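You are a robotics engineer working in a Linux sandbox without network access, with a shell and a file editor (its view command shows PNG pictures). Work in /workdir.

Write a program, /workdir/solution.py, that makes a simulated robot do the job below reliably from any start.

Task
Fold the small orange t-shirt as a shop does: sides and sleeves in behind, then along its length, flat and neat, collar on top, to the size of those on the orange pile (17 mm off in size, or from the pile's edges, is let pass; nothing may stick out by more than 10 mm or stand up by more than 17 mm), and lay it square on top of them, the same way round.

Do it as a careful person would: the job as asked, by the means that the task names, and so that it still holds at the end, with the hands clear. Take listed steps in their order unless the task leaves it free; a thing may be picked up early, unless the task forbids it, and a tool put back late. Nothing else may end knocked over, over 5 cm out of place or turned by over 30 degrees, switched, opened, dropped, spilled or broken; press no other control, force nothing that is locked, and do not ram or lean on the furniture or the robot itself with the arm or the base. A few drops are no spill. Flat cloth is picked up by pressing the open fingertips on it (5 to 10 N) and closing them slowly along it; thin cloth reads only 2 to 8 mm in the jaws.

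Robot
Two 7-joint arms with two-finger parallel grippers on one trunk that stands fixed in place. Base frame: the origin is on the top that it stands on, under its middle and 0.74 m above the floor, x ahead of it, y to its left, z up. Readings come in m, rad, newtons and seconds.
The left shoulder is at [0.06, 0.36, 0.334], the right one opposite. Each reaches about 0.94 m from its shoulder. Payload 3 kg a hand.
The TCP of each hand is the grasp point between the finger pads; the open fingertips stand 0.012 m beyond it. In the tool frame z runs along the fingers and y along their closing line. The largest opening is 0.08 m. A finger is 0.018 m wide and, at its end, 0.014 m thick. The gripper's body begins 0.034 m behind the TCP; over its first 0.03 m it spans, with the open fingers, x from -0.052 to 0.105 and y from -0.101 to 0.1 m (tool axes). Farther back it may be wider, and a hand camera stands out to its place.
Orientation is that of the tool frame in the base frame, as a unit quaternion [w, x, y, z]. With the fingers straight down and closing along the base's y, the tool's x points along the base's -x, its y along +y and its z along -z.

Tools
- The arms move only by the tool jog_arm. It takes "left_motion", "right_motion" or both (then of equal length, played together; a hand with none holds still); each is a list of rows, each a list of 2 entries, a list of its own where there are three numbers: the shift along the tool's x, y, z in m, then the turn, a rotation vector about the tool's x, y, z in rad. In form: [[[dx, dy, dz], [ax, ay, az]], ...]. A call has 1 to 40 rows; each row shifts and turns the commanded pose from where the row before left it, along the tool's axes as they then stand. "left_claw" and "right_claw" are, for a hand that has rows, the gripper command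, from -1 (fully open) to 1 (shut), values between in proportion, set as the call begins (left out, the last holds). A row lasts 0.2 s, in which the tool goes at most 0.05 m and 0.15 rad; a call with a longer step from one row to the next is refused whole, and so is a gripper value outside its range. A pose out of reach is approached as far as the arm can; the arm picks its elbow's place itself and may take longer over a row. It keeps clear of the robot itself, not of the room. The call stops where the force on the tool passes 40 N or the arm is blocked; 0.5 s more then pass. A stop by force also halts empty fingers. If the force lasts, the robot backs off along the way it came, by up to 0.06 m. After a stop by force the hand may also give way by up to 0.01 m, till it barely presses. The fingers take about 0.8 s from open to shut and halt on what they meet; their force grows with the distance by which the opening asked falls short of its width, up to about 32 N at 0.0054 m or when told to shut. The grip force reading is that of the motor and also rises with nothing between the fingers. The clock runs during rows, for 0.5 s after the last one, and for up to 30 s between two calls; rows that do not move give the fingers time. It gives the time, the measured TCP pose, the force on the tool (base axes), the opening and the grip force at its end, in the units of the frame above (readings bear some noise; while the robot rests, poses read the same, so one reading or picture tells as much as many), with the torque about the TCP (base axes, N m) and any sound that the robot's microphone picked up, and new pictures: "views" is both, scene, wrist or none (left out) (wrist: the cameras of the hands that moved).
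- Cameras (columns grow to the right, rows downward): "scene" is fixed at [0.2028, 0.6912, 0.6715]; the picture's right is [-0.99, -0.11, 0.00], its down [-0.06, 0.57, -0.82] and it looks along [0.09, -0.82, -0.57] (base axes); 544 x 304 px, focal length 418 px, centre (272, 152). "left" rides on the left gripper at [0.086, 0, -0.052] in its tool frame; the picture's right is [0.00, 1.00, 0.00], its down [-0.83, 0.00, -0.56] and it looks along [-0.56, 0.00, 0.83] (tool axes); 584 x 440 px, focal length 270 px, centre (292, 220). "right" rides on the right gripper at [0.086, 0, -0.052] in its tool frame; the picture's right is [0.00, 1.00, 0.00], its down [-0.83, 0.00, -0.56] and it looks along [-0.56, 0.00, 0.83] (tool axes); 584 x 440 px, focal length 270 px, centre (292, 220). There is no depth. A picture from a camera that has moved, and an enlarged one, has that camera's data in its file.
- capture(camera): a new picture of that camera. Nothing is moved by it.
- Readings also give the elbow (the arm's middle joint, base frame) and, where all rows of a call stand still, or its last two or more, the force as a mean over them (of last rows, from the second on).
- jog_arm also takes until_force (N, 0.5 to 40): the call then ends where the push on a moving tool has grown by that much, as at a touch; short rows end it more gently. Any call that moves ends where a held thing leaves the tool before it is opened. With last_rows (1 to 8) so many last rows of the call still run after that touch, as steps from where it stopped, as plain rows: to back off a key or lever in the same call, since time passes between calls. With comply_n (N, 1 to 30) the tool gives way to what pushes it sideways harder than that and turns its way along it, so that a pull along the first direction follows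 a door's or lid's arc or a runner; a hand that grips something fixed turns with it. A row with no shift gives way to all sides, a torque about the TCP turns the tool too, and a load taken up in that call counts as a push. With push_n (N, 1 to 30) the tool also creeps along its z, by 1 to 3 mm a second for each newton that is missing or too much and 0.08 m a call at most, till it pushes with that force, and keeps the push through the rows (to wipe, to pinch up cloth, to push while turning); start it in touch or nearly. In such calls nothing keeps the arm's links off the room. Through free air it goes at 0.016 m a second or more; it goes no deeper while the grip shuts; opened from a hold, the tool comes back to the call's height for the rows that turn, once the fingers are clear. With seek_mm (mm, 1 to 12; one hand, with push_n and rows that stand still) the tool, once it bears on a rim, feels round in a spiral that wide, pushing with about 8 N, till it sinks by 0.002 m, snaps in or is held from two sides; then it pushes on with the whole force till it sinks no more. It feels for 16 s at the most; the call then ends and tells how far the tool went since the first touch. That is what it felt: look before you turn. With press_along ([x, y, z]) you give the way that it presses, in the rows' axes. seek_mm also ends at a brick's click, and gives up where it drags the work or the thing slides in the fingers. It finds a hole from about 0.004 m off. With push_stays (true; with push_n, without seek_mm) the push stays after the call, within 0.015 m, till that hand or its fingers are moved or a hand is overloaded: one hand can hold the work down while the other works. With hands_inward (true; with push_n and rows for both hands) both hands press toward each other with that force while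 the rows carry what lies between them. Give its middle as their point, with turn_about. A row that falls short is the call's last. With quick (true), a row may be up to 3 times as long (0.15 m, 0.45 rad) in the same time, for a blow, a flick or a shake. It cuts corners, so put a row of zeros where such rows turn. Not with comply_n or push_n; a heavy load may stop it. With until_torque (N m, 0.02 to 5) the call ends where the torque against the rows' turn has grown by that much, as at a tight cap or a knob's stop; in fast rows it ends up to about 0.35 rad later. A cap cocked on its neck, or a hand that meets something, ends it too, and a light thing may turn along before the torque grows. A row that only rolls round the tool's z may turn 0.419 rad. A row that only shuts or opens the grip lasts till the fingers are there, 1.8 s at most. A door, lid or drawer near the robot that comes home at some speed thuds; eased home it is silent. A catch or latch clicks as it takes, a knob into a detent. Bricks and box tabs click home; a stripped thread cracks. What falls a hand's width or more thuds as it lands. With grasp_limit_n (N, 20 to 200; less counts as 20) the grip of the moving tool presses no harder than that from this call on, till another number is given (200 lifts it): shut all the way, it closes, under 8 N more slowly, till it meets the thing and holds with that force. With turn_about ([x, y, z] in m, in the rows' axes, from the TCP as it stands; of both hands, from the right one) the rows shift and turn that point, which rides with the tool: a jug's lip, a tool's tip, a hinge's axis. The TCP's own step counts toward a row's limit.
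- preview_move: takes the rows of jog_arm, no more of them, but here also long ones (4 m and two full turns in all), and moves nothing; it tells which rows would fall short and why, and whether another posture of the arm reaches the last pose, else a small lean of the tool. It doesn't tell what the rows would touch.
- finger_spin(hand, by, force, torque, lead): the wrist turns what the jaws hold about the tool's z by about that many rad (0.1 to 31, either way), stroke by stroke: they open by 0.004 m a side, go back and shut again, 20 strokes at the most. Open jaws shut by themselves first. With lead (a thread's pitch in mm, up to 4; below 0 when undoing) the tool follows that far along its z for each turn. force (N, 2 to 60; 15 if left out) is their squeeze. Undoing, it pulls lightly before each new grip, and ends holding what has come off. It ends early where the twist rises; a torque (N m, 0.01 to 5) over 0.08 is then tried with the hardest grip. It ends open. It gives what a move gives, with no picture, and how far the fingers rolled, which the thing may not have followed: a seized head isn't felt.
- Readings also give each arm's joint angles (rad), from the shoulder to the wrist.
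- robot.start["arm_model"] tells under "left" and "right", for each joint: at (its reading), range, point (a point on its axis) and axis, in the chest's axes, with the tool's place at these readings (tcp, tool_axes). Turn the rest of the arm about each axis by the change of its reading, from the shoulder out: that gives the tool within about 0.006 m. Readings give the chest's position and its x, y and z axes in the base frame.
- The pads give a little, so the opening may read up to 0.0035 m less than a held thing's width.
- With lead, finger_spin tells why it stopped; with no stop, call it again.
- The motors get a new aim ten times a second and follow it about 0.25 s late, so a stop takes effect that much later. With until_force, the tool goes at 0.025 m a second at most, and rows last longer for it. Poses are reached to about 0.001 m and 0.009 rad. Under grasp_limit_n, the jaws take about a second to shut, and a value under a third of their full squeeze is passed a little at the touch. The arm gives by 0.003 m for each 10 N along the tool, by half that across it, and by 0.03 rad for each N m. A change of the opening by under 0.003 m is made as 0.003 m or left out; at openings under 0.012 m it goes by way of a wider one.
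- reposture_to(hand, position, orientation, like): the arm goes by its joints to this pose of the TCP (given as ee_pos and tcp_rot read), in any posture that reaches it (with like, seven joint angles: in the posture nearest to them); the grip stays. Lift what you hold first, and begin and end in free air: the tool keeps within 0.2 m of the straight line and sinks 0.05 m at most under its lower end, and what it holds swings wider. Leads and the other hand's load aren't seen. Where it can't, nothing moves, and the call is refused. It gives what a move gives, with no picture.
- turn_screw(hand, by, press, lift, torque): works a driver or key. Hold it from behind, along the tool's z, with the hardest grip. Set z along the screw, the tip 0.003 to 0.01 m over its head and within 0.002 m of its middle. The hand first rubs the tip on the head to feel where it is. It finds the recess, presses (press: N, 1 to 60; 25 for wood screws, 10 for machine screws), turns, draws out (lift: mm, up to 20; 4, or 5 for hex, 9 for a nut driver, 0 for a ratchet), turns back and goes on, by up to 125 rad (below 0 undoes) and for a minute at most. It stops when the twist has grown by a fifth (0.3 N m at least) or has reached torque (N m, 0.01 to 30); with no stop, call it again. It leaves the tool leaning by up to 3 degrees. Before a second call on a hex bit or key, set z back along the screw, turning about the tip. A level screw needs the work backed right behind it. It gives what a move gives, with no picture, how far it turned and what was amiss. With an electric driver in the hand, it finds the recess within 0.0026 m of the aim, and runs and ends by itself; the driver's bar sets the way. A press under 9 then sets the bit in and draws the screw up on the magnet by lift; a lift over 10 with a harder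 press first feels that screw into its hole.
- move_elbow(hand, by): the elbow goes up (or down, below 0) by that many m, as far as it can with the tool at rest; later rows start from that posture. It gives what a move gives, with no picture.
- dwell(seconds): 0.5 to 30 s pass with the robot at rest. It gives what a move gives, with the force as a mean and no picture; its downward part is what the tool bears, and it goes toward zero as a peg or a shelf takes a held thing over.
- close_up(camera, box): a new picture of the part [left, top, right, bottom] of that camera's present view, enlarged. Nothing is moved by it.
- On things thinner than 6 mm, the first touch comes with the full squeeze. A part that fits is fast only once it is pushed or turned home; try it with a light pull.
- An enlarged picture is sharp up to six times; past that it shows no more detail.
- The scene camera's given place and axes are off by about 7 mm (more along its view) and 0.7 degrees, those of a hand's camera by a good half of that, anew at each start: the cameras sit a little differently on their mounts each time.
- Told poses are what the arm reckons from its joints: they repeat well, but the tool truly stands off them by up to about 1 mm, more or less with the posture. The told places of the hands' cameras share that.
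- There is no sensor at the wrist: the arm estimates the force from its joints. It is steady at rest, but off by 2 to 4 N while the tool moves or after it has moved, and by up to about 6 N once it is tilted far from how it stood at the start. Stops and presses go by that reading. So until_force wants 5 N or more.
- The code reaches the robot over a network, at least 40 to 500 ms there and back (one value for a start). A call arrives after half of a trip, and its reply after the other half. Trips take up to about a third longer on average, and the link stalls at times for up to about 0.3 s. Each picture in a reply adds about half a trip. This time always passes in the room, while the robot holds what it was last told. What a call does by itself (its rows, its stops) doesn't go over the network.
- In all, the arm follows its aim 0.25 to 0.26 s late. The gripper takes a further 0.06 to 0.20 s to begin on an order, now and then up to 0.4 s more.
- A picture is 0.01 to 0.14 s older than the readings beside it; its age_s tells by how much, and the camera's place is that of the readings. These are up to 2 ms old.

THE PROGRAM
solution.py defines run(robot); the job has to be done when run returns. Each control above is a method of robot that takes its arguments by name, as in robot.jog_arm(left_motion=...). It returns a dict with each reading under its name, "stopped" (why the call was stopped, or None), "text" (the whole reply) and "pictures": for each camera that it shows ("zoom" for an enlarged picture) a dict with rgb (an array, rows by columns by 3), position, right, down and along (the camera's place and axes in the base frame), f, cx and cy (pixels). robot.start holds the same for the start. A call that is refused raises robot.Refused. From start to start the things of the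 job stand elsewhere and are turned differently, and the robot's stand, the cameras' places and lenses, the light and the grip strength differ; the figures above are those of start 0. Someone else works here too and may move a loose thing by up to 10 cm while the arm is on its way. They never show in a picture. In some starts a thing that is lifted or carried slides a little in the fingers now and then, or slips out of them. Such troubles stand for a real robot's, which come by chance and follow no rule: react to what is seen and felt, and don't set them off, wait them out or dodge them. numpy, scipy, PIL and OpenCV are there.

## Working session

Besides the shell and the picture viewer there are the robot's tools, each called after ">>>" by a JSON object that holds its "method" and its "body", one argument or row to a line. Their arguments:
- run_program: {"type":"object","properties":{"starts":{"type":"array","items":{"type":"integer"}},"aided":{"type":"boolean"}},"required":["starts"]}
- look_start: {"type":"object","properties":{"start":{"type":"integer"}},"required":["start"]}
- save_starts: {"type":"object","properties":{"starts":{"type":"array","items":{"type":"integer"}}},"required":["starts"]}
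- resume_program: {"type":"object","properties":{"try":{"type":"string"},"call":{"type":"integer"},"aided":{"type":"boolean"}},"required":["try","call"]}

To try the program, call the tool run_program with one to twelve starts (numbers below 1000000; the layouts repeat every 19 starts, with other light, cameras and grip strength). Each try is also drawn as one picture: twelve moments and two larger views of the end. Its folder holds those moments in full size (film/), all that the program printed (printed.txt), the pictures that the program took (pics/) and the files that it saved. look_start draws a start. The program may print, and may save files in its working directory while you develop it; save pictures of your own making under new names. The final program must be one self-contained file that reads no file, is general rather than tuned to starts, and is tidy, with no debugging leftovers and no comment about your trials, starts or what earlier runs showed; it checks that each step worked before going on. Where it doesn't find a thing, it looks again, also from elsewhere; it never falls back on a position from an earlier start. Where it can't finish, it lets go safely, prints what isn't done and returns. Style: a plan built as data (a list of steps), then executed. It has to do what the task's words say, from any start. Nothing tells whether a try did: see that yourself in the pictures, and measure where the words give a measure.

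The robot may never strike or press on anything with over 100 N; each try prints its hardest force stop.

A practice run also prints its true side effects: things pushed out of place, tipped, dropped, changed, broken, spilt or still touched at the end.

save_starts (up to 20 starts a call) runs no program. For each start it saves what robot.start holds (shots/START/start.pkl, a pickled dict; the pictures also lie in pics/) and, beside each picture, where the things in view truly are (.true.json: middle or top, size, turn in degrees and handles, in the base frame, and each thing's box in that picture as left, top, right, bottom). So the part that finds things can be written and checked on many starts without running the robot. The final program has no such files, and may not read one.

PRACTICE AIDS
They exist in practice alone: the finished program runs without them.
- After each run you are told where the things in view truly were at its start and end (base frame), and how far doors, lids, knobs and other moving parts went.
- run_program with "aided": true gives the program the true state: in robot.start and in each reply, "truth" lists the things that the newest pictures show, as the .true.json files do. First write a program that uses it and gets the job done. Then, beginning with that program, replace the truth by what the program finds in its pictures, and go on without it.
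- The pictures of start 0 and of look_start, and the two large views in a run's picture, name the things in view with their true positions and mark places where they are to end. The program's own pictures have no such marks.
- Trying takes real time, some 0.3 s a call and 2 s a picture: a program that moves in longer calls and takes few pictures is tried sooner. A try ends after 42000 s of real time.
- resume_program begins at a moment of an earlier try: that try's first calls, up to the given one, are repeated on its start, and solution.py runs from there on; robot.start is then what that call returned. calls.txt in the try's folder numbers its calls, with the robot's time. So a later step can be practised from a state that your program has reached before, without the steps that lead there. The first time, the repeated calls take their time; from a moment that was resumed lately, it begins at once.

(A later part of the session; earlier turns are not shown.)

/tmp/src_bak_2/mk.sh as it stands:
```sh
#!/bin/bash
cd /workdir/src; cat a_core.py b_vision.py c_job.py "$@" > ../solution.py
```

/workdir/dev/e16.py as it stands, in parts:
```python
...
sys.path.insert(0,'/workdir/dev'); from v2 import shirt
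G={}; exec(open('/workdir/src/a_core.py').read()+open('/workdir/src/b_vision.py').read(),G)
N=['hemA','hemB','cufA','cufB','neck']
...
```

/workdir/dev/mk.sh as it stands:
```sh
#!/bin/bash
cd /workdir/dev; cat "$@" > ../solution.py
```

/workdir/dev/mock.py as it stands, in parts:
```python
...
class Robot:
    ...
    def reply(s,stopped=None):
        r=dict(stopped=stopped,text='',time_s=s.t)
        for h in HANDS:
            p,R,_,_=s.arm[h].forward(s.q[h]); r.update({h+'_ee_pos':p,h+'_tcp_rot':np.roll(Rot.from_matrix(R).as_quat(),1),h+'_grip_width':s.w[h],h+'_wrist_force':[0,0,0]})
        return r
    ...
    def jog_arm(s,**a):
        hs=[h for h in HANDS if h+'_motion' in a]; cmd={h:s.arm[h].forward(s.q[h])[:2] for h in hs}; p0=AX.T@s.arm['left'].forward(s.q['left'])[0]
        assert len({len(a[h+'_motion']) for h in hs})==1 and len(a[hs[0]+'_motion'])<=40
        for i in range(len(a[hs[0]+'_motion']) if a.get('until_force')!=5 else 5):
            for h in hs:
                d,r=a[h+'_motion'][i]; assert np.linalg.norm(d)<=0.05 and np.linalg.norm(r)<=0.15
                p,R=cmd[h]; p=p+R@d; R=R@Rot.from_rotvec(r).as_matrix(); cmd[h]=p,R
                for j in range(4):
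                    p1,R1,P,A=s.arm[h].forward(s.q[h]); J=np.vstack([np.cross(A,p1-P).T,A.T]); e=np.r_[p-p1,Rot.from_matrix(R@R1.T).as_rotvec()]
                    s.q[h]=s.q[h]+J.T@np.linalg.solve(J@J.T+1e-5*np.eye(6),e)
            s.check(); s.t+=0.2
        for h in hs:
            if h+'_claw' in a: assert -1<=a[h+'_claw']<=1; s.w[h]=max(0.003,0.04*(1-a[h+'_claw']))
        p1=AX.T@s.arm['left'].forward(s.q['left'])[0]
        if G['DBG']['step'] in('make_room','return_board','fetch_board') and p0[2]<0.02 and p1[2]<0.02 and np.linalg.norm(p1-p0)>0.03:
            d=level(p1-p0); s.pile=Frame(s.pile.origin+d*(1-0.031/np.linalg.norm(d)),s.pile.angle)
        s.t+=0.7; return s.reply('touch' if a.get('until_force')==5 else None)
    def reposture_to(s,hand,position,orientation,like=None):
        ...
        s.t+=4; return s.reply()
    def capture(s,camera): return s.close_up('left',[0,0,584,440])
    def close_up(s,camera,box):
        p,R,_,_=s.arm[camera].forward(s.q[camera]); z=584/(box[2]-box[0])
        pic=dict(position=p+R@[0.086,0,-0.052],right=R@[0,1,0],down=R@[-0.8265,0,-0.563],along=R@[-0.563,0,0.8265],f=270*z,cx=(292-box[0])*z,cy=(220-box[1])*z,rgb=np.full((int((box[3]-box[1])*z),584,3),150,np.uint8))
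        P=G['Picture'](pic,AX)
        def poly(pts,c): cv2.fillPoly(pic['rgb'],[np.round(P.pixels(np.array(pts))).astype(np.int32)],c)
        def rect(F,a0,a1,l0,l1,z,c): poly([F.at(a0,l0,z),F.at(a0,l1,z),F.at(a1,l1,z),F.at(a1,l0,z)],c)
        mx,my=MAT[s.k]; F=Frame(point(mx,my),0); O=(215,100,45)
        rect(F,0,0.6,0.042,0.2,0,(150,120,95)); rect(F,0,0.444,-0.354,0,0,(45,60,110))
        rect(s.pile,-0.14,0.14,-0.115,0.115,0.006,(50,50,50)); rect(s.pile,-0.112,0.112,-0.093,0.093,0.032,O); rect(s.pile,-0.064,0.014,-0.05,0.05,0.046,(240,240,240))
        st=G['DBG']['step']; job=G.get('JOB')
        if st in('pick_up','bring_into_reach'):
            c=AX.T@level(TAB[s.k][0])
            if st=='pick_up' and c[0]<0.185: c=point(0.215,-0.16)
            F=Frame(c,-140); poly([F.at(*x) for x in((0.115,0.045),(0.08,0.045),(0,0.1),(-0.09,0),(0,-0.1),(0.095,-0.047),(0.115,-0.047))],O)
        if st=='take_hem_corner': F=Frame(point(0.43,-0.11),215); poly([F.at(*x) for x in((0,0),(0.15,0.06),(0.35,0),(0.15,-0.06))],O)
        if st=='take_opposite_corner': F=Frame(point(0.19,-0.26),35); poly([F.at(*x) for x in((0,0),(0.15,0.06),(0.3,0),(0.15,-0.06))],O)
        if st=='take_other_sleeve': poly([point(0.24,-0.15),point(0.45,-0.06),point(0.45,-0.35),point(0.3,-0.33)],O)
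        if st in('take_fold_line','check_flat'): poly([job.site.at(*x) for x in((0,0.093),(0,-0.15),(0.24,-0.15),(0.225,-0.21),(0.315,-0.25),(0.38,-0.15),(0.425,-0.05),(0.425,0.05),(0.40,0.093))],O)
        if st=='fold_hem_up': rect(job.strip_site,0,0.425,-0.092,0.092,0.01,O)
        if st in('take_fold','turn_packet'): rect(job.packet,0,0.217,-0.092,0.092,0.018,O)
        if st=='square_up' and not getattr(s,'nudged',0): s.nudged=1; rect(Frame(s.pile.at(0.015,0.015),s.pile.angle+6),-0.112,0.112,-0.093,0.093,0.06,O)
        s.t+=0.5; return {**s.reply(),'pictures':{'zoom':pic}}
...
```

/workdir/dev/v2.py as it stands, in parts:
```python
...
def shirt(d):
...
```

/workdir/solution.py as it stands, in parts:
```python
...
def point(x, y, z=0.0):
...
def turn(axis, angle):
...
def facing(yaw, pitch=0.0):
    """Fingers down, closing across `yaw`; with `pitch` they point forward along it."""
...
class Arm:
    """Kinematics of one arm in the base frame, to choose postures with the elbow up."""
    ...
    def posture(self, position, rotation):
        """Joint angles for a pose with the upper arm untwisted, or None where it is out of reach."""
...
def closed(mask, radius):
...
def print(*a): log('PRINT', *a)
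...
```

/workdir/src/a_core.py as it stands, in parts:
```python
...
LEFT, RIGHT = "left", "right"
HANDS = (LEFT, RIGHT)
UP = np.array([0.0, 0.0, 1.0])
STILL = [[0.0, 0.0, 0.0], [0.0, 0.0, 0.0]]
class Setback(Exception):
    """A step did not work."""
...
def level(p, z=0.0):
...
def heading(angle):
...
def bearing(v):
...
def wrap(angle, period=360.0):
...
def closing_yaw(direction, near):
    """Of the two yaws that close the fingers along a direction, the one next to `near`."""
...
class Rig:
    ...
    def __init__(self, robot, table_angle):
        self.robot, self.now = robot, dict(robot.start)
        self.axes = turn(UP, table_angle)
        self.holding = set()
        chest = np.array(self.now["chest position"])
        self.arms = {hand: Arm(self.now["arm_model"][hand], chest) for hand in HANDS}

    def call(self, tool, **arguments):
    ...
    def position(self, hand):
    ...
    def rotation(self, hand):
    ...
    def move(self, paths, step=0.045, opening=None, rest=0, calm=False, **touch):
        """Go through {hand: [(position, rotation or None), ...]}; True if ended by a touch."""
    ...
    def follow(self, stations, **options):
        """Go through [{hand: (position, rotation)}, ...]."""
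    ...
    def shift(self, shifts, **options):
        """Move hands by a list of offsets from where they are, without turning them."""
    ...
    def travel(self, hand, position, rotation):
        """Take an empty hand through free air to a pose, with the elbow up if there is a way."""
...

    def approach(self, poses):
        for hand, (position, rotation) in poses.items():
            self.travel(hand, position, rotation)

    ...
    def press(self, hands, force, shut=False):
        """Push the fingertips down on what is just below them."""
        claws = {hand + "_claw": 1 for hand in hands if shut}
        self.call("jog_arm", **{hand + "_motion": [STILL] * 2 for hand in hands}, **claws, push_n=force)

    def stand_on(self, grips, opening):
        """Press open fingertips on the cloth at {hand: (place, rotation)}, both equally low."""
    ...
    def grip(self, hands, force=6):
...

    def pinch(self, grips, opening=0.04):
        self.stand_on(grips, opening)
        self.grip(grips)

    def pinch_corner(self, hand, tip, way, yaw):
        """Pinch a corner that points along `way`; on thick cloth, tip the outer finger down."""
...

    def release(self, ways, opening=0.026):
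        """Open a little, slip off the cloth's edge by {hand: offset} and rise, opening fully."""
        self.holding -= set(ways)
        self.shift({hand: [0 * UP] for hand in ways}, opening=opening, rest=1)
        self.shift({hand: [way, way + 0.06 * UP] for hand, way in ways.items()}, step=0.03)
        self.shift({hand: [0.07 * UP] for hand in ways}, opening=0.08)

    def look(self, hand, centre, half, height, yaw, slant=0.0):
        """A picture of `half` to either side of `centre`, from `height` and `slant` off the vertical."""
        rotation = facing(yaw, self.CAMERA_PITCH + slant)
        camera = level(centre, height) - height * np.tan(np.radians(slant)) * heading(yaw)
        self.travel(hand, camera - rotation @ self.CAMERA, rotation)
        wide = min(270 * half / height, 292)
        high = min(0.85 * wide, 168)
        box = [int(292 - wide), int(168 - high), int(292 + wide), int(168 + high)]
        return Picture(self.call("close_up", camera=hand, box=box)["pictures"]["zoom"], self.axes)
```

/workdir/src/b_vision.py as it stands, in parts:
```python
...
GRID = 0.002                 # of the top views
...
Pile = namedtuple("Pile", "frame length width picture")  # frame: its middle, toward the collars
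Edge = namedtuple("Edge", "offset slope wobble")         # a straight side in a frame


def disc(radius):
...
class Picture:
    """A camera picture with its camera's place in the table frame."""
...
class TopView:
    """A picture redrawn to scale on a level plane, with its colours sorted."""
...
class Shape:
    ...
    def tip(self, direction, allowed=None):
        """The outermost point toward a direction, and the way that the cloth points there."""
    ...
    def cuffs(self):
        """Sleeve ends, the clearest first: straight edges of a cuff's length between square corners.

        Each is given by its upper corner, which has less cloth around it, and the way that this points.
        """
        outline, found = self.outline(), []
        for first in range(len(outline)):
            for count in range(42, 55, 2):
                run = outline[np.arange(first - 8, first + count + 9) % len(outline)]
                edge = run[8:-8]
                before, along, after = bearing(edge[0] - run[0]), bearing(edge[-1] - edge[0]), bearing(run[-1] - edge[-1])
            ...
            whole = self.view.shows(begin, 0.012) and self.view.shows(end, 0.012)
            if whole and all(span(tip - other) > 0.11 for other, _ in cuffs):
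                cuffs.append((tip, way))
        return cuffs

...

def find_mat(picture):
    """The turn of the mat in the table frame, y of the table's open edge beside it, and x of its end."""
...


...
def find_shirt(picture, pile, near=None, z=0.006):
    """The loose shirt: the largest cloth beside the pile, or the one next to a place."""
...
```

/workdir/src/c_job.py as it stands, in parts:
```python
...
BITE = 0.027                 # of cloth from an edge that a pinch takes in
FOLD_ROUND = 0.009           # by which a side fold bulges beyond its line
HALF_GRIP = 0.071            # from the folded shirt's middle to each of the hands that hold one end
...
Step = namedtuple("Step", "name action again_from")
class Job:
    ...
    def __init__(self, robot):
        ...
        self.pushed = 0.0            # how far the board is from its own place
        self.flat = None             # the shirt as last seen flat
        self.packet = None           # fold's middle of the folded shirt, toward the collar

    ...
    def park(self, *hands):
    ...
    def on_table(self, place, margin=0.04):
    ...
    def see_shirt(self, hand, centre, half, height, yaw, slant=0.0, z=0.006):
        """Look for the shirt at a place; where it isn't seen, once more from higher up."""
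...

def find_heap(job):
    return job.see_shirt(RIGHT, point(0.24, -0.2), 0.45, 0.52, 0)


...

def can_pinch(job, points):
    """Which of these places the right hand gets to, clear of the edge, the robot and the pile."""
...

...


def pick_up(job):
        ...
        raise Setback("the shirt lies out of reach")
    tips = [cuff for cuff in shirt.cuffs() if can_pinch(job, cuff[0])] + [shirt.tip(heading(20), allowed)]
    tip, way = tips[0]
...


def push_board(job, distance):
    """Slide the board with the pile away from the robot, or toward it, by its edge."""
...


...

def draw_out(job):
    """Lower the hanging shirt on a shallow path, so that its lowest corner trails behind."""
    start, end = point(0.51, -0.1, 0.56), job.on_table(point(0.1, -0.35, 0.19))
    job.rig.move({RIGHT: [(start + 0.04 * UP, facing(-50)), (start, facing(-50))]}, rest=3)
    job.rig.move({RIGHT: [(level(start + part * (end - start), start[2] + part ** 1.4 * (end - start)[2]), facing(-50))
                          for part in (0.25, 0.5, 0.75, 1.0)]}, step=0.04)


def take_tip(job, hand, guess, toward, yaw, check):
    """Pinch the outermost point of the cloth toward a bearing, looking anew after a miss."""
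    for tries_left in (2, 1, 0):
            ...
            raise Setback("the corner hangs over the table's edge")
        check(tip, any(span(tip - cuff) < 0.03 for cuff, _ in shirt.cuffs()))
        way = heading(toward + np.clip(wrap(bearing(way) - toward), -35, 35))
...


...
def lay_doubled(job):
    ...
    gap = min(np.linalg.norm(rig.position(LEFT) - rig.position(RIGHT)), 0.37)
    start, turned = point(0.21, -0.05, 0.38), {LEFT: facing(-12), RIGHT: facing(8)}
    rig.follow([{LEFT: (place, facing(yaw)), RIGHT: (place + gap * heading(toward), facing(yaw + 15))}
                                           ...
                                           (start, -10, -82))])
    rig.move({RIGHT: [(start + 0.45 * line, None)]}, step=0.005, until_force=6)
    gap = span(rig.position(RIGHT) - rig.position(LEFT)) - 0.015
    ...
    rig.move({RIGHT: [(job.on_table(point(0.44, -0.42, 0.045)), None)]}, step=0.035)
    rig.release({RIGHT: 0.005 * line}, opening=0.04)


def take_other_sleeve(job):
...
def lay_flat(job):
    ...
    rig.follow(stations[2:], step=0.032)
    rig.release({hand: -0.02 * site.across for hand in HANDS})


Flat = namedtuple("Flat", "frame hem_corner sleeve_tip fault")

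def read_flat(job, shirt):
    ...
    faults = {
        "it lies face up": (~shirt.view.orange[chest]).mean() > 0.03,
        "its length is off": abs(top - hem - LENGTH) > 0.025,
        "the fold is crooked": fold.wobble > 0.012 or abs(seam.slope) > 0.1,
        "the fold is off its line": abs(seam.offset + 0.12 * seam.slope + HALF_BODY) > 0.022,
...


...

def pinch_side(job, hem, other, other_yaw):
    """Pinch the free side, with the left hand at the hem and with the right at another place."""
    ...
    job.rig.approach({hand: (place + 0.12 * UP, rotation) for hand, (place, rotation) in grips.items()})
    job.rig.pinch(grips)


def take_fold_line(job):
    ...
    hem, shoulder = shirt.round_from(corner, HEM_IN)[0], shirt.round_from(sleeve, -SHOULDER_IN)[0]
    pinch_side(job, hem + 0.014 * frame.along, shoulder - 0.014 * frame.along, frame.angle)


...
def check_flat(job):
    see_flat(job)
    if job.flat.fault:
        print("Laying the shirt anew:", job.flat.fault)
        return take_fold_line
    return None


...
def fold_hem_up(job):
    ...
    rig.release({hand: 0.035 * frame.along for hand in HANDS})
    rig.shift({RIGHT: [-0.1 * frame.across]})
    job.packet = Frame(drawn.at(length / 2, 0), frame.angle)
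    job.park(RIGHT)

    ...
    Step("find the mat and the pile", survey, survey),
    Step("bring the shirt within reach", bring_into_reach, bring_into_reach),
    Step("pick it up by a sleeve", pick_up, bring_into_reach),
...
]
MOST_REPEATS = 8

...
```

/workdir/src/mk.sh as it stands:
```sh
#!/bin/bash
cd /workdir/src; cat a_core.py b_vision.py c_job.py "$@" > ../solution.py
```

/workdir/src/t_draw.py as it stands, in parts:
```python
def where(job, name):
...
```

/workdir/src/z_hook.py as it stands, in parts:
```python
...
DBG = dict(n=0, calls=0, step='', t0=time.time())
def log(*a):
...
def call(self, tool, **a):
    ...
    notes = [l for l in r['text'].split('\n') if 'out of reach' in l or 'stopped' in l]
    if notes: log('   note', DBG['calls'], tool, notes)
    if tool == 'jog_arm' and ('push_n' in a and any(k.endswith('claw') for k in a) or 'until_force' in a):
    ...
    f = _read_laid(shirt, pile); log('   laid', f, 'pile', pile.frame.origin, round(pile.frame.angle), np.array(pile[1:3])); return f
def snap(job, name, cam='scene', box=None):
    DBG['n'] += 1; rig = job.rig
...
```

```bash
cd /workdir; cp -r src /tmp/src_bak_3; python3 - <<'E'
import re
def sub(f,a,b,n=1):
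    s=open(f).read(); assert s.count(a)>=1,(f,a); open(f,'w').write(s.replace(a,b) if n==0 else s.replace(a,b,n))
A,B,C='src/a_core.py','src/b_vision.py','src/c_job.py'
# camera error
sub(A,"        self.holding = set()\n","        self.holding = set()\n        self.camera_error = {hand: np.zeros(3) for hand in HANDS}   # in the tool frame\n")
sub(A,'''        return Picture(self.call("close_up", camera=hand, box=box)["pictures"]["zoom"], self.axes)''',
'''        picture = Picture(self.call("close_up", camera=hand, box=box)["pictures"]["zoom"], self.axes)
        picture.position += self.rotation(hand) @ self.camera_error[hand]
        return picture''')
sub(A,'''        self.call("jog_arm", **{hand + "_motion": [STILL] * 2 for hand in hands}, **claws, push_n=force)
''','''        reply = self.call("jog_arm", **{hand + "_motion": [STILL] * 2 for hand in hands}, **claws, push_n=force)
        if reply["stopped"]:
            raise Setback(f"the arm was stopped: {reply['stopped']}")
''')
sub(A,'''    def approach(self, poses):''','''    def raise_elbow(self, hand):
        """Bring an elbow that has sagged to the side back over its arm."""
        _, lift, twist = self.now[hand + "_joint angles"][:3]
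        if abs(np.sin(lift) * np.sin(twist)) > 0.2:
            self.call("move_elbow", hand=hand, by=0.15)

    def approach(self, poses):''')
sub(A,'''    def release(self, ways, opening=0.026):
        """Open a little, slip off the cloth's edge by {hand: offset} and rise, opening fully."""
        self.holding -= set(ways)
        self.shift({hand: [0 * UP] for hand in ways}, opening=opening, rest=1)
        self.shift({hand: [way, way + 0.06 * UP] for hand, way in ways.items()}, step=0.03)
        self.shift({hand: [0.07 * UP] for hand in ways}, opening=0.08)
''','''    def release(self, ways, opening=0.026):
        """Open a little, slip off the cloth's edge by {hand: offset} and rise, opening fully."""
        self.holding -= set(ways)
        self.shift({hand: [0 * UP] for hand in ways}, opening=opening, rest=1)
        self.shift({hand: [way, way + 0.06 * UP] for hand, way in ways.items()}, step=0.03)
        self.shift({hand: [0.06 * UP + 0.04 * self.apart(hand)] for hand in ways}, opening=0.08)

    def apart(self, hand):
        """The level direction away from the other hand."""
        return heading(bearing(2 * self.position(hand) - self.position(LEFT) - self.position(RIGHT)))
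''')
sub(B,'''def find_mat(picture):''','''def shift_between(first, second):
    """By how much the table appears shifted in one picture against another from the same place."""
    views, margin = [TopView(picture, 0.006) for picture in (first, second)], 15
    shared = cv2.erode((views[0].seen & views[1].seen).astype(np.uint8), disc(0.04))
    inner = np.s_[margin:-margin, margin:-margin]
    before, after = (np.clip(view.blueness, -0.4, 0.2) for view in views)
    misfit = cv2.matchTemplate(after, before[inner], cv2.TM_SQDIFF, mask=shared[inner].astype(np.float32))
    return GRID * (np.array(np.unravel_index(misfit.argmin(), misfit.shape)) - margin)


def find_mat(picture):''')
E
cat dev/tab.py; ls runs | tail -30; ls runs/046*/ | head -40
```

```text
TAB=[([0.178, 0.033], [0.441, 0.303], 55.0), ([0.265, 0.038], [0.524, 0.274], 50.0), ([0.333, 0.108], [0.664, 0.365], 22.0), ([0.41, 0.063], [0.586, 0.225], 36.0), ([0.325, 0.08], [0.545, 0.306], 68.0), ([0.418, 0.038], [0.725, 0.3], 64.0), ([0.281, 0.017], [0.557, 0.267], 57.0), ([0.294, 0.146], [0.53, 0.407], 26.0), ([0.315, 0.054], [0.489, 0.226], 54.0), ([0.322, 0.066], [0.583, 0.307], 73.0), ([0.467, 0.026], [0.586, 0.249], 36.0), ([0.405, 0.122], [0.627, 0.384], 59.0), ([0.2, 0.043], [0.481, 0.309], 54.0), ([0.351, 0.061], [0.565, 0.166], 43.0), ([0.248, 0.156], [0.503, 0.289], 59.0), ([0.289, 0.151], [0.554, 0.421], 65.0), ([0.389, 0.03], [0.638, 0.24], 44.0), ([0.276, 0.008], [0.617, 0.247], 27.0), ([0.213, -0.051], [0.415, 0.191], 56.0)]
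032_start4
032_start5
032_start8
033_start0
034_start0
035_start0
036_start0
037_start11
037_start2
037_start5
037_start7
038_start0
039_start0
040_start0
041_start0
042_start0
043_start0
044_start0
045_start1
045_start13
045_start18
045_start4
045_start7
045_start9
046_start13
046_start17
046_start18
046_start3
046_start7
046_start9
runs/046_start13/:
01_survey.pkl
02_bring_into_reach.pkl
03_pick_up.pkl
04_pick_up.pkl
05_make_room.pkl
06_make_room.pkl
07_hang.pkl
08_draw_-50_fast.pkl
09_hang.pkl
10_draw_-50_slow.pkl
11_hang.pkl
12_draw_40_fast.pkl
13_hang.pkl
14_draw_40_slow.pkl
calls.txt
film
film.png
log.txt
pics
poses.txt
printed.txt
solution.py
states.txt

runs/046_start17/:
01_survey.pkl
02_bring_into_reach.pkl
03_pick_up.pkl
04_pick_up.pkl
05_make_room.pkl
06_make_room.pkl
07_hang.pkl
08_draw_-50_fast.pkl
09_hang.pkl
10_draw_-50_slow.pkl
11_hang.pkl
12_draw_40_fast.pkl
13_hang.pkl
14_draw_40_slow.pkl
```

```bash
cd /workdir; python3 - <<'E'
def sub(f,a,b,n=1):
    s=open(f).read(); assert s.count(a)>=1,(f,a); open(f,'w').write(s.replace(a,b) if n==0 else s.replace(a,b,n))
B='src/b_vision.py'
sub(B,'''Edge = namedtuple("Edge", "offset slope wobble")         # a straight side in a frame
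''','''Edge = namedtuple("Edge", "offset slope wobble")         # a straight side in a frame
Cuff = namedtuple("Cuff", "tip way side")                # its edge runs to the left (1) or right (-1) of `way`
''')
sub(B,'''for other, _ in cuffs):
                cuffs.append((tip, way))''','''for other, _, _ in cuffs):
                cuffs.append(Cuff(tip, way, 1 - 2 * upper))''')
E
src/mk.sh; cat > dev/e17.py <<'E'
import sys,pickle,glob,numpy as np
G={}; exec(open('/workdir/solution.py').read(),G); globals().update(G)
for f in sys.argv[1:]:
    d=pickle.load(open(f,'rb')); P=Picture(d['pic'],d['axes'])
    try: s=find_shirt(P,None,point(0.25,-0.2),0.003)
    except Exception as e: print(f,e); continue
    print(f,[(c.tip.round(3).tolist()[:2],round(bearing(c.way)),c.side) for c in s.cuffs()])
E
python3 dev/e17.py runs/046_*/04_pick_up.pkl; grep -h "way" runs/046*/log.txt
```

```text
runs/046_start13/04_pick_up.pkl [([0.167, -0.237], -177, 1)]
runs/046_start17/04_pick_up.pkl [([0.094, -0.258], -157, 1)]
runs/046_start18/04_pick_up.pkl [([-0.002, -0.219], -173, 1), ([0.101, -0.075], 108, -1)]
runs/046_start3/04_pick_up.pkl [([0.254, -0.343], -140, 1)]
runs/046_start7/04_pick_up.pkl [([0.22, -0.183], -151, 1)]
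runs/046_start9/04_pick_up.pkl [([0.14, -0.192], 175, 1)]
   way -177 yaw -87
   way -157 yaw -67
   way 28 yaw -62
   way -140 yaw -50
   way -151 yaw -61
   way 175 yaw 85
```

```bash
cd /workdir; cat > dev/e18.py <<'E'
import sys,pickle,numpy as np
G={}; exec(open('/workdir/solution.py').read(),G); globals().update(G)
st=pickle.load(open('shots/0/start.pkl','rb')); AX=turn(UP,45)
for h,pl in (('right',[(0.54,-0.09,0.6),(0.1,-0.35,0.19),(0.14,-0.19,0.0),(0.25,-0.34,0),(0.05,-0.1,0),(0.4,-0.1,0),(0.12,-0.24,0.6)]),):
    a=Arm(st['arm_model'][h],np.array(st['chest position']))
    print(a.low,a.high)
    for p in pl:
        p=np.array(p); R=facing(0)
        class R_: pass
        sh=AX.T@a.shoulder; axis=heading(bearing(p-sh)+90)
        for ang in sorted(range(-60,40,3),key=abs):
            RR=turn(axis,ang)@R; r=np.linalg.norm(p-0.207*RR[:,2]-sh)
            if 0.325<=r<=0.76: break
        q=a.posture(AX@p,AX@RR); print(p,ang,q.round(2) if q is not None else None, 'yaw range',None if q is None else np.degrees([q[6]-a.high[6],q[6]-a.low[6]]).round(), None if q is None else a.posture(AX@p,AX@turn(axis,ang)@facing(20))[6].round(2))
E
python3 dev/e18.py
```

```text
[-2.86234 -1.72788 -2.86234  0.10472 -2.86234 -0.57596 -3.64774] [2.86234 1.72788 2.86234 3.03687 2.86234 3.12414 2.07694]
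[ 0.54 -0.09  0.6 ] -45 [ 1.05  0.36  0.    1.21 -0.    0.79  0.27] yaw range [-104.  224.] -0.08
[ 0.1  -0.35  0.19] 3 [ 0.62 -0.44  0.    2.93  0.    0.71 -0.17] yaw range [-129.  199.] -0.52
[ 0.14 -0.19  0.  ] 0 [ 0.99  0.41  0.    2.73 -0.37  0.    0.58] yaw range [-86. 242.] 0.23
[ 0.25 -0.34  0.  ] 0 [ 0.69  0.51  0.    2.45  0.    0.18 -0.09] yaw range [-124.  204.] -0.44
[ 0.05 -0.1   0.  ] 0 [ 1.43  0.38  0.    2.86  0.   -0.09  0.64] yaw range [-82. 246.] 0.29
[ 0.4 -0.1  0. ] 0 [ 1.1   0.81  0.    1.79 -0.    0.54  0.31] yaw range [-101.  227.] -0.04
[ 0.12 -0.24  0.6 ] 0 [ 0.95 -0.59  0.    1.94  0.    1.79  0.17] yaw range [-109.  219.] -0.18
```

```bash
cd /workdir; python3 - <<'E'
def sub(f,a,b,n=1):
    s=open(f).read(); assert s.count(a)>=1,(f,a); open(f,'w').write(s.replace(a,b) if n==0 else s.replace(a,b,n))
def between(f,a,b,new):
    s=open(f).read(); i=s.index(a); j=s.index(b,i); open(f,'w').write(s[:i]+new+s[j:])
A,B,C='src/a_core.py','src/b_vision.py','src/c_job.py'
sub(C,"        self.flat = None             # the shirt as last seen flat\n","        self.drawing_yaw = None      # of the right hand, for the hanging shirt's lowest corner to trail\n        self.flat = None             # the shirt as last seen flat\n        self.layings = 0             # how often it has been laid along the first fold\n")
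between(C,"def find_heap(job):","def can_pinch(job, points):",'''def align_cameras(job):
    """Find how far each hand's camera is off its told place: turned about, it shows the table shifted."""
    rig = job.rig
    for hand, centre, yaws in ((LEFT, point(0.36, -0.26), (-135, 45)), (RIGHT, point(0.3, -0.2), (100, -80))):
        pictures, rotations = zip(*[(rig.look(hand, centre, 0.3, 0.3, yaw), rig.rotation(hand)) for yaw in yaws])
        error = np.linalg.lstsq((rotations[0] - rotations[1])[:2], shift_between(*pictures), rcond=None)[0]
        if np.linalg.norm(error) > 0.014:
            raise Setback("the shirt moved between two pictures")
        rig.camera_error[hand] += error
        job.park(LEFT)


def find_heap(job):
    return job.see_shirt(RIGHT, point(0.24, -0.2), 0.45, 0.52, 0)


def bring_into_reach(job):
    """If the shirt lies at the robot's foot, press on it and slide it out onto the mat."""
    rig, goal = job.rig, point(0.23, -0.16)
    middle = find_heap(job).middle
    if middle[0] < goal[0] - 0.04:
        lead = 0.03 * heading(bearing(goal - middle))
        rig.travel(RIGHT, level(middle + lead, 0.16), facing(bearing(lead)))
        rig.move({RIGHT: [(level(middle + lead, 0.07), None)]})
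        rig.move({RIGHT: [(level(middle + lead, 0.025), None)]}, step=0.005, until_force=8)
        rig.press([RIGHT], 6)
        rig.move({RIGHT: [(level(goal + lead, rig.position(RIGHT)[2]), None)]}, step=0.015, push_n=6)
        rig.shift({RIGHT: [0.12 * UP]})


''')
between(C,"    tips = [cuff for cuff","def push_board",'''    cuffs = [cuff for cuff in shirt.cuffs() if can_pinch(job, cuff.tip)]
    tip, way, side = cuffs[0] if cuffs else Cuff(*shirt.tip(heading(20), allowed), 1)
    # The lowest corner will hang to the side of the cuff's edge: the hand faces that way if its wrist can.
    yaw, job.drawing_yaw = wrap(bearing(way) + 90 * side - 75) + 75, 38
    if yaw > 130:
        yaw, job.drawing_yaw = yaw - 180, 190
    yaw = max(yaw, -85)
    rig.pinch_corner(RIGHT, tip, heading(closing_yaw(heading(yaw + 180), bearing(way))), yaw)
    rig.move({RIGHT: [(level(tip, 0.1), None), (level(shirt.middle, 0.35), None),
                      (point(0.12, -0.24, 0.6), facing(40))]})


''')
between(C,"def draw_out(job):","def take_tip(",'''def draw_out(job):
    """Lower the hanging shirt on a shallow path, so that its lowest corner trails behind."""
    start, end = point(0.54, -0.09, 0.6), job.on_table(point(0.1, -0.35, 0.19))
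    hand = facing(job.drawing_yaw)
    job.rig.move({RIGHT: [(start, hand)]}, calm=True, rest=2)
    job.rig.move({RIGHT: [(level(start + ahead * (end - start), start[2] + down * (end - start)[2]), hand)
                          for ahead, down in ((0.25, 0.1), (0.5, 0.3), (0.75, 0.6), (1, 1))]})


''')
sub(C,"for cuff, _ in shirt.cuffs()))","for cuff, _, _ in shirt.cuffs()))")
between(C,"    start, turned = point(0.21, -0.05, 0.38)","    rig.move({RIGHT: [(start + 0.45",'''    start, twist = point(0.21, -0.07, 0.38), closing_yaw(line, job.drawing_yaw) + 10
    turned = {LEFT: facing(-12), RIGHT: facing(twist - 10)}
    rig.follow([{LEFT: (place, facing(yaw)), RIGHT: (place + gap * heading(toward), facing(yaw + twist))}
                for place, yaw, toward in ((point(0.42, -0.08, 0.24), -50, -140), (point(0.36, -0.06, 0.36), -30, -115),
                                           (start, -10, -82))])
''')
sub(C,'''    rig.release({RIGHT: 0.005 * line}, opening=0.04)
''','''    rig.release({RIGHT: 0.005 * line}, opening=0.04)
    rig.raise_elbow(LEFT)
''')
sub(C,'''    rig.release({hand: -0.02 * site.across for hand in HANDS})

''','''    rig.release({hand: -0.02 * site.across for hand in HANDS})
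    job.layings = 0

''')
sub(C,'''(~shirt.view.orange[chest]).mean() > 0.03,''','''(shirt.view.blueness[chest] > -0.25).mean() > 0.03,''')
sub(C,"abs(seam.slope) > 0.1,","abs(seam.slope) > 0.16,")
sub(C,'''    if job.flat.fault:
        print("Laying the shirt anew:", job.flat.fault)
        return take_fold_line
    return None
''','''    job.layings += 1
    if job.flat.fault and job.layings >= 3:
        raise Setback(job.flat.fault)
    return take_fold_line if job.flat.fault else None
''')
sub(C,'''    Step("bring the shirt within reach"''','''    Step("align the hands' cameras", align_cameras, align_cameras),
    Step("bring the shirt within reach"''')
sub(C,"MOST_REPEATS = 8","MOST_REPEATS = 20")
sub(C,'''    rig.shift({RIGHT: [-0.1 * frame.across]})
    job.packet''','''    job.packet''')
E
grep -n "orange" src/*.py | head -20
```

```text
src/b_vision.py:63:        self.orange = self.seen & ((red - green) / (red + green) > 0.19) & (self.blueness < -0.34)
src/b_vision.py:68:        return opened(ndimage.binary_fill_holes(self.orange), 0.004)
src/b_vision.py:196:    """The folded shirts: an orange rectangle with white print near its fold, or None."""
src/b_vision.py:198:    cloth = ndimage.binary_fill_holes(closed(view.orange, 0.006))
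src/b_vision.py:204:        white = mask & ~view.orange & (view.lightness > 1.6 * np.median(view.lightness[mask]))
```

```bash
cd /workdir; sed -i 's/heading(closing_yaw(heading(yaw + 180), bearing(way)))/heading(closing_yaw(heading(yaw), bearing(way)))/' src/c_job.py; src/mk.sh; cat > dev/e19.py <<'E'
import sys,pickle,glob,numpy as np
G={}; exec(open('/workdir/solution.py').read(),G); globals().update(G)
for f in sys.argv[1:]:
    d=pickle.load(open(f,'rb')); P=Picture(d['pic'],d['axes'])
    try: s=find_shirt(P,None,point(0.25,-0.2),0.003)
    except Exception as e: print(f,e); continue
    v=s.view; m=cv2.erode(closed(s.mask,0.02).astype(np.uint8),disc(0.01))>0
    r,g,b=v.rgb[m].astype(float).T
    print(f, 'R',np.percentile(r,[50,99]),'G',np.percentile(g,[50,99]),'rg',np.percentile((r-g)/(r+g+6),[1,10,50]).round(2),'bl',np.percentile(v.blueness[m],[50,90,99]).round(2),'notorange %.3f'%(~v.orange[m]).mean())
E
for d in runs/045* runs/037* runs/031*; do f=$(ls $d/*check_flat.pkl 2>/dev/null | head -2); [ -n "$f" ] && python3 dev/e19.py $f; done
```

```text
runs/045_start4/17_check_flat.pkl R [216. 240.] G [103. 135.] rg [0.27 0.31 0.35] bl [-0.57 -0.55 -0.49] notorange 0.001
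runs/045_start4/19_check_flat.pkl R [202. 226.] G [ 97. 128.] rg [0.27 0.3  0.35] bl [-0.57 -0.54 -0.45] notorange 0.006
runs/045_start7/13_check_flat.pkl R [192. 230.] G [ 95. 143.] rg [0.23 0.29 0.33] bl [-0.54 -0.49 -0.41] notorange 0.002
runs/045_start9/19_check_flat.pkl R [253. 255.] G [150. 188.] rg [0.14 0.2  0.25] bl [-0.5  -0.47 -0.18] notorange 0.082
runs/045_start9/21_check_flat.pkl R [244. 255.] G [142. 176.] rg [0.18 0.23 0.26] bl [-0.51 -0.49 -0.43] notorange 0.018
```

```bash
cd /workdir; python3 - <<'E'
import re,glob
for f in sorted(glob.glob('runs/0[2-4]*/log.txt')):
    L=open(f).read().split('\n'); step=''
    for i,l in enumerate(L):
        if l.startswith('STEP'): step=l.split()[1]
        if step=='take_fold_line' and l.startswith('   touch'):
            print(f[5:-8],re.sub(r'array|\s+',' ',L[i-1])[:75],re.sub(r'array|\s+',' ',l)[10:105])
E
```

```text
033_start0  pinch {'l': ( ([ 0.413, -0.318, 0. ]), -14, 'z0.0159'), 'r': ( ([ 0.062, - ('l',  ([ 0.414, -0.318, 0.015]), 0.0022, [-1.7, 1.1, 6.1]) ('r',  ([ 0.062, -0.189, 0.016]), 0
034_start0  pinch {'l': ( ([ 0.413, -0.32 , 0. ]), -14, 'z0.0149'), 'r': ( ([ 0.061, - ('l',  ([ 0.413, -0.32 , 0.015]), 0.0027, [0.2, 2.1, 6.4]) ('r',  ([ 0.061, -0.189, 0.016]), 0.
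034_start0  pinch {'l': ( ([ 0.47 , -0.296, 0. ]), -11, 'z0.0176'), 'r': ( ([ 0.108, - ('l',  ([ 0.47 , -0.297, 0.016]), 0.0025, [-1.6, -1.2, 7.0]) ('r',  ([ 0.109, -0.17 , 0.015]), 
034_start0  pinch {'l': ( ([ 0.449, -0.306, 0. ]), -10, 'z0.0149'), 'r': ( ([ 0.095, -  ('l',  ([ 0.449, -0.306, 0.015]), 0.0027, [-0.3, -0.9, 6.0]) ('r',  ([ 0.096, -0.168, 0.015]),
035_start0  pinch {'l': ( ([ 0.429, -0.273, 0. ]), -14, 'z0.0156'), 'r': ( ([ 0.062, - ('l',  ([ 0.429, -0.274, 0.015]), 0.0043, [-0.8, 1.6, 6.3]) ('r',  ([ 0.062, -0.195, 0.016]), 0
035_start0  pinch {'l': ( ([ 0.508, -0.229, 0. ]), -10, 'z0.0173'), 'r': ( ([ 0.129, - ('l',  ([ 0.509, -0.23 , 0.015]), 0.004, [-0.6, -0.3, 6.0]) ('r',  ([ 0.13 , -0.181, 0.015]), 0
045_start4  pinch {'l': ( ([ 0.522, -0.257, 0. ]), -14, 'z0.0144'), 'r': ( ([ 0.16 , -  ('l',  ([ 0.522, -0.257, 0.014]), 0.0027, [1.1, 0.1, 6.0]) ('r',  ([ 0.161, -0.221, 0.015]), 0
045_start4  pinch {'l': ( ([ 0.496, -0.219, 0. ]), -10, 'z0.0164'), 'r': ( ([ 0.113, -  ('l',  ([ 0.496, -0.22 , 0.015]), 0.0038, [-0.3, 0.1, 5.4]) ('r',  ([ 0.114, -0.163, 0.015]), 
045_start4  pinch {'l': ( ([ 0.508, -0.227, 0. ]), -9, 'z0.0152'), 'r': ( ([ 0.137, -0  ('l',  ([ 0.509, -0.227, 0.015]), 0.0036, [0.2, -0.2, 5.9]) ('r',  ([ 0.137, -0.164, 0.015]), 
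045_start7  pinch {'l': ( ([ 0.518, -0.146, 0. ]), -3, 'z0.0156'), 'r': ( ([ 0.163, -0 ('l',  ([ 0.518, -0.146, 0.015]), 0.0029, [0.1, 0.7, 6.4]) ('r',  ([ 0.163, -0.171, 0.014]), 0.
045_start9  pinch {'l': ( ([ 0.492, -0.261, 0. ]), -8, 'z0.0153'), 'r': ( ([ 0.13 , -0  ('l',  ([ 0.492, -0.261, 0.015]), 0.0041, [0.9, -0.7, 5.6]) ('r',  ([ 0.131, -0.205, 0.015]), 
045_start9  pinch {'l': ( ([ 0.5 , -0.245, 0. ]), -11, 'z0.0155'), 'r': ( ([ 0.127, -0  ('l',  ([ 0.5 , -0.246, 0.015]), 0.0037, [0.4, 0.3, 4.6]) ('r',  ([ 0.128, -0.176, 0.015]), 0.
045_start9  pinch {'l': ( ([ 0.5 , -0.237, 0. ]), -9, 'z0.0153'), 'r': ( ([ 0.117, -0.  ('l',  ([ 0.5 , -0.238, 0.015]), 0.0041, [0.5, 0.2, 6.7]) ('r',  ([ 0.118, -0.175, 0.015]), 0.
045_start9  pinch {'l': ( ([ 0.507, -0.248, 0. ]), -12, 'z0.0155'), 'r': ( ([ 0.131, -  ('l',  ([ 0.507, -0.249, 0.015]), 0.0046, [0.2, -0.6, 6.7]) ('r',  ([ 0.132, -0.162, 0.016]), 
045_start9  pinch {'l': ( ([ 0.49 , -0.229, 0. ]), -10, 'z0.0154'), 'r': ( ([ 0.123, -  ('l',  ([ 0.49 , -0.23 , 0.015]), 0.0037, [1.3, -0.7, 5.4]) ('r',  ([ 0.124, -0.149, 0.015]), 
045_start9  pinch {'l': ( ([ 0.49 , -0.225, 0. ]), -10, 'z0.0161'), 'r': ( ([ 0.117, -  ('l',  ([ 0.491, -0.226, 0.015]), 0.0039, [0.7, 0.6, 6.3]) ('r',  ([ 0.117, -0.15 , 0.015]), 0
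045_start9  pinch {'l': ( ([ 0.486, -0.243, 0. ]), -10, 'z0.0154'), 'r': ( ([ 0.129, -  ('l',  ([ 0.486, -0.244, 0.015]), 0.0039, [0.7, -0.2, 4.6]) ('r',  ([ 0.13 , -0.127, 0.015]), 
```

```bash
cd /workdir; python3 - <<'E'
def sub(f,a,b,n=1):
    s=open(f).read(); assert s.count(a)>=1,(f,a); open(f,'w').write(s.replace(a,b) if n==0 else s.replace(a,b,n))
def between(f,a,b,new):
    s=open(f).read(); i=s.index(a); j=s.index(b,i); open(f,'w').write(s[:i]+new+s[j:])
A,B,C='src/a_core.py','src/b_vision.py','src/c_job.py'
sub(B,'''        self.orange = self.seen & ((red - green) / (red + green) > 0.19) & (self.blueness < -0.34)
''','''        least_red = np.where(red > 250, 0.1, 0.19)   # overexposed orange turns yellow
        self.orange = self.seen & ((red - green) / (red + green) > least_red) & (self.blueness < -0.34)
''')
sub(A,'''    def pinch(self, grips, opening=0.04):
        self.stand_on(grips, opening)
        self.grip(grips)
''','''    def pinch(self, grips, opening=0.04, least=0.0):
        """A hand that gets less than `least` of cloth between its fingers pinches once more, harder."""
        self.stand_on(grips, opening)
        self.grip(grips)
        thin = [hand for hand in grips if self.now[hand + "_grip_width"] < least]
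        if thin:
            self.holding -= set(thin)
            self.shift({hand: [0 * UP] for hand in thin}, opening=opening + 0.006, rest=1)
            self.press(thin, 10)
            self.grip(thin, 10)
''')
sub(C,"def pinch_side(job, hem, other, other_yaw):","def pinch_side(job, hem, other, other_yaw, least=0.0):")
sub(C,"    job.rig.pinch(grips)\n","    job.rig.pinch(grips, least=least)\n")
sub(C,"shoulder - 0.014 * frame.along, frame.angle)","shoulder - 0.014 * frame.along, frame.angle, BOTH_PLIES)")
sub(C,"FOLD_ROUND = 0.009 ","BOTH_PLIES = 0.0032          # in the jaws, at least, with the shirt's front and back between them\nFOLD_ROUND = 0.009 ")
H='src/z_hook.py'
sub(H,"def snap(job","""_shift_between = shift_between
def shift_between(*a):
    f = _shift_between(*a); log('   shift', f); return f
def snap(job""")
sub(H,"    if notes: log(","    if tool == 'move_elbow': log('   elbow', DBG['calls'], np.array(self.now[a['hand'] + '_joint angles']).round(2))\n    if notes: log(")
M='dev/mock.py'
sub(M,"r.update({h+'_ee_pos':p,","r.update({h+'_joint angles':s.q[h],h+'_ee_pos':p,")
sub(M,"    def capture(s,camera)","    def move_elbow(s,hand,by): print('  elbow',G['DBG']['step'],s.q[hand].round(2)); return s.reply()\n    def capture(s,camera)")
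sub(M,"if st in('pick_up','bring_into_reach'):","if st in('pick_up','bring_into_reach','align_cameras'):")
sub(M,"c[0]<0.185: c=point(0.215,-0.16)","c[0]<0.19: c=point(0.23,-0.16)")
sub(M,"a.get('until_force')!=5 else 5","a.get('until_force')!=6 else 5")
sub(M,"a.get('until_force')==5 else None","a.get('until_force')==6 else None")
sub(M,"s.w[h]=max(0.003,","s.w[h]=max(0.004,")
E
src/mk.sh z_hook.py; time python3 dev/mock.py 0 2 7 18; grep -i "shift\|PRINT" /tmp/mock/log.txt
```

```text
  elbow lay_doubled [-1.03 -0.97  1.54  2.82  1.28  1.05 -0.05]
0 t=371
    ('pick_up', 'rlim') (-0.12, 32, [0.12, -0.2, 0.1], [1.14, -0.02, -0.21, 2.97, -0.57, 0.03, 2.2])
    ('lay_doubled', 'lpole') (-0.003, 55, [0.47, -0.06, 0.12], [-1.03, -0.97, 1.54, 2.82, 1.28, 1.05, -0.05])
    ('take_other_sleeve', 'lpole') (-0.003, 61, [0.47, -0.06, 0.12], [-1.03, -0.97, 1.54, 2.82, 1.28, 1.05, -0.05])
    ('take_other_sleeve', 'arms') (0.019, 61, [0.24, -0.17, 0.24], [1.07, -0.07, 0.0, 2.4, -0.04, 0.9, -0.38])
    ('lay_flat', 'lpole') (-0.002, 69, [0.47, -0.07, 0.13], [-1.03, -0.99, 1.49, 2.79, 1.23, 1.09, -0.02])
    ('lay_flat', 'arms') (-0.028, 70, [0.22, -0.04, 0.26], [1.63, -0.12, -0.37, 2.44, 0.33, 0.67, -0.29])
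    ('lay_flat', 'rpole') (0.001, 70, [0.23, 0.04, 0.15], [1.7, 0.26, -0.26, 2.31, 1.07, 0.43, -0.13])
    ('lay_folded', 'rpole') (-0.055, 86, [0.14, 0.0, 0.02], [1.94, 0.49, -0.37, 2.4, 1.74, 0.37, -3.81])
    ('lay_folded', 'rlim') (-0.162, 86, [0.14, 0.0, 0.02], [1.94, 0.49, -0.37, 2.4, 1.74, 0.37, -3.81])
    ('check_flat', 'rpole') (-0.051, 88, [0.1, 0.01, 0.14], [2.08, 0.03, -0.45, 2.68, 1.1, 0.24, -3.19])
    ('fold_hem_up', 'arms') (0.002, 112, [0.15, -0.32, 0.1], [0.7, -0.0, 0.01, 2.84, 0.0, 0.31, -1.64])
    ('turn_packet', 'arms') (0.002, 122, [0.28, -0.29, 0.08], [0.35, 0.37, 0.41, 2.4, -0.35, 0.43, -1.41])
    ('take_fold', 'arms') (0.0, 140, [0.19, -0.13, 0.04], [1.23, 0.35, -0.05, 2.53, -0.3, 0.33, 0.69])
    ('lay_on_pile', 'arms') (0.0, 143, [0.19, -0.14, 0.05], [1.12, 0.32, 0.02, 2.57, -0.23, 0.28, 0.58])
  elbow lay_doubled [-1.03 -0.98  1.54  2.82  1.28  1.06 -0.05]
2 t=358
    ('draw_out', 'rlim') (-0.639, 183, [0.54, -0.09, 0.6], [3.5, -0.54, -2.12, 1.18, -0.66, 0.89, -0.11])
    ('take_hem_corner', 'rlim') (-0.178, 192, [0.1, -0.35, 0.19], [3.04, 0.6, -2.3, 2.89, 0.6, 0.83, -1.27])
    ('lay_doubled', 'rlim') (-0.267, 196, [0.44, -0.42, 0.05], [3.13, -0.94, -2.44, 1.69, -0.79, 0.82, 0.13])
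    ('lay_doubled', 'lpole') (-0.003, 195, [0.47, -0.06, 0.12], [-1.03, -0.98, 1.54, 2.82, 1.28, 1.06, -0.05])
    ('take_other_sleeve', 'lpole') (-0.003, 201, [0.47, -0.06, 0.12], [-1.03, -0.98, 1.54, 2.82, 1.28, 1.06, -0.05])
    ('take_other_sleeve', 'rlim') (-0.124, 201, [0.44, -0.46, 0.17], [2.99, -0.76, -2.31, 1.69, -0.65, 1.0, -0.01])
    ('take_other_sleeve', 'arms') (0.019, 201, [0.24, -0.17, 0.24], [1.07, -0.07, 0.0, 2.4, -0.04, 0.9, -0.38])
    ('lay_flat', 'lpole') (-0.003, 209, [0.47, -0.08, 0.13], [-1.03, -0.99, 1.5, 2.78, 1.23, 1.09, -0.01])
    ('lay_flat', 'arms') (-0.028, 210, [0.22, -0.06, 0.25], [1.63, -0.1, -0.4, 2.48, 0.43, 0.62, -0.31])
    ('lay_folded', 'rlim') (-0.257, 226, [0.14, -0.03, 0.02], [1.88, 0.46, -0.37, 2.46, 1.76, 0.39, -3.9])
    ('lay_folded', 'rpole') (-0.027, 226, [0.14, -0.03, 0.02], [1.88, 0.46, -0.37, 2.46, 1.76, 0.39, -3.9])
    ('check_flat', 'rpole') (-0.018, 228, [0.1, -0.03, 0.14], [2.0, -0.04, -0.43, 2.75, 1.08, 0.24, -3.25])
    ('fold_hem_up', 'arms') (0.001, 250, [0.22, -0.36, 0.1], [0.63, 0.14, 0.01, 2.61, -0.0, 0.39, -1.71])
    ('turn_packet', 'arms') (0.002, 261, [0.27, -0.3, 0.04], [0.43, 0.45, 0.29, 2.41, -0.41, 0.32, -1.24])
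    ('take_fold', 'arms') (0.0, 280, [0.19, -0.13, 0.04], [1.23, 0.35, -0.05, 2.53, -0.3, 0.33, 0.69])
    ('lay_on_pile', 'arms') (0.001, 283, [0.19, -0.14, 0.05], [1.12, 0.32, 0.02, 2.57, -0.23, 0.28, 0.59])
  elbow lay_doubled [-1.03 -0.97  1.54  2.82  1.28  1.05 -0.05]
  no IK return_board right [ 0.43  -0.12   0.167]
7 t=382
    ('draw_out', 'rlim') (-0.582, 343, [0.54, -0.09, 0.6], [3.44, -0.61, -1.98, 1.17, -0.79, 0.93, -0.06])
    ('lay_doubled', 'rlim') (-0.324, 356, [0.44, -0.3, 0.05], [3.19, -0.99, -2.31, 1.72, -0.94, 0.88, 0.38])
    ('lay_doubled', 'lpole') (-0.002, 359, [0.47, -0.06, 0.12], [-1.03, -0.97, 1.54, 2.82, 1.28, 1.05, -0.05])
    ('take_other_sleeve', 'lpole') (-0.002, 368, [0.47, -0.06, 0.12], [-1.03, -0.97, 1.54, 2.82, 1.28, 1.05, -0.05])
    ('take_other_sleeve', 'rlim') (-0.146, 361, [0.44, -0.35, 0.17], [3.01, -0.8, -2.15, 1.77, -0.78, 1.03, 0.24])
    ('take_other_sleeve', 'arms') (0.019, 361, [0.24, -0.17, 0.24], [1.07, -0.08, 0.0, 2.4, -0.04, 0.9, -0.38])
    ('lay_flat', 'lpole') (-0.001, 369, [0.47, -0.07, 0.13], [-1.02, -0.98, 1.49, 2.79, 1.23, 1.09, -0.02])
    ('lay_flat', 'arms') (-0.029, 370, [0.22, -0.04, 0.26], [1.65, -0.11, -0.36, 2.43, 0.34, 0.67, -0.27])
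    ('lay_flat', 'rpole') (-0.003, 370, [0.23, 0.05, 0.15], [1.7, 0.27, -0.25, 2.29, 1.07, 0.43, -0.11])
    ('lay_folded', 'rpole') (-0.06, 386, [0.14, 0.01, 0.02], [1.95, 0.5, -0.36, 2.39, 1.73, 0.37, -3.79])
    ('lay_folded', 'rlim') (-0.14, 386, [0.14, 0.01, 0.02], [1.95, 0.5, -0.36, 2.39, 1.73, 0.37, -3.79])
    ('check_flat', 'rpole') (-0.058, 388, [0.1, 0.02, 0.14], [2.1, 0.04, -0.44, 2.66, 1.11, 0.24, -3.17])
    ('fold_second_side', 'rpole') (0.016, 400, [0.12, -0.13, 0.16], [1.04, -0.05, 0.38, 2.6, -0.49, 0.97, 0.99])
    ('fold_hem_up', 'rpole') (0.016, 401, [0.12, -0.13, 0.16], [1.04, -0.05, 0.38, 2.6, -0.49, 0.97, 0.99])
    ('fold_hem_up', 'arms') (0.002, 412, [0.15, -0.31, 0.1], [0.72, -0.0, 0.02, 2.84, 0.0, 0.31, -1.62])
    ('turn_packet', 'arms') (0.002, 419, [0.17, -0.24, 0.08], [0.94, 0.14, -0.01, 2.76, 0.0, 0.24, 0.14])
    ('take_fold', 'arms') (0.0, 440, [0.19, -0.13, 0.04], [1.23, 0.35, -0.05, 2.53, -0.3, 0.33, 0.69])
    ('lay_on_pile', 'arms') (0.001, 443, [0.19, -0.14, 0.05], [1.12, 0.32, 0.02, 2.57, -0.23, 0.28, 0.58])
  elbow lay_doubled [-1.03 -0.97  1.53  2.82  1.28  1.05 -0.05]
18 t=399
    ('pick_up', 'rlim') (-0.119, 498, [0.12, -0.2, 0.1], [1.14, -0.02, -0.2, 2.97, -0.57, 0.03, 2.2])
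    ('lay_doubled', 'lpole') (-0.002, 525, [0.47, -0.06, 0.12], [-1.03, -0.97, 1.53, 2.82, 1.28, 1.05, -0.05])
    ('take_other_sleeve', 'lpole') (-0.002, 534, [0.47, -0.06, 0.12], [-1.03, -0.97, 1.53, 2.82, 1.28, 1.05, -0.05])
    ('take_other_sleeve', 'arms') (0.019, 527, [0.24, -0.17, 0.24], [1.07, -0.08, 0.0, 2.4, -0.04, 0.9, -0.38])
    ('lay_flat', 'lpole') (-0.002, 535, [0.47, -0.11, 0.17], [-1.04, -1.0, 1.44, 2.68, 1.14, 1.16, 0.06])
    ('lay_flat', 'arms') (-0.027, 536, [0.23, -0.04, 0.23], [1.66, -0.04, -0.38, 2.46, 0.57, 0.57, -0.29])
    ('lay_folded', 'rlim') (-0.258, 552, [0.14, -0.03, 0.02], [1.88, 0.46, -0.37, 2.46, 1.75, 0.39, -3.91])
    ('lay_folded', 'rpole') (-0.026, 552, [0.14, -0.03, 0.02], [1.88, 0.46, -0.37, 2.46, 1.75, 0.39, -3.91])
    ('check_flat', 'rpole') (-0.017, 554, [0.1, -0.03, 0.14], [2.0, -0.04, -0.43, 2.75, 1.08, 0.24, -3.24])
    ('fold_hem_up', 'arms') (0.001, 576, [0.24, -0.36, 0.12], [0.64, 0.13, 0.01, 2.55, -0.0, 0.46, -1.71])
    ('turn_packet', 'arms') (0.002, 588, [0.28, -0.29, 0.08], [0.34, 0.37, 0.41, 2.4, -0.36, 0.43, -1.41])
    ('take_fold', 'arms') (0.0, 606, [0.19, -0.13, 0.04], [1.23, 0.35, -0.05, 2.53, -0.3, 0.33, 0.69])
    ('lay_on_pile', 'arms') (0.001, 609, [0.19, -0.14, 0.05], [1.12, 0.32, 0.02, 2.57, -0.23, 0.28, 0.58])
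   shift [0.    0.002]
   shift [0.002 0.   ]
PRINT The shirt is folded and lies on the pile.
real	0m11.237s
user	0m10.693s
sys	0m0.614s
```

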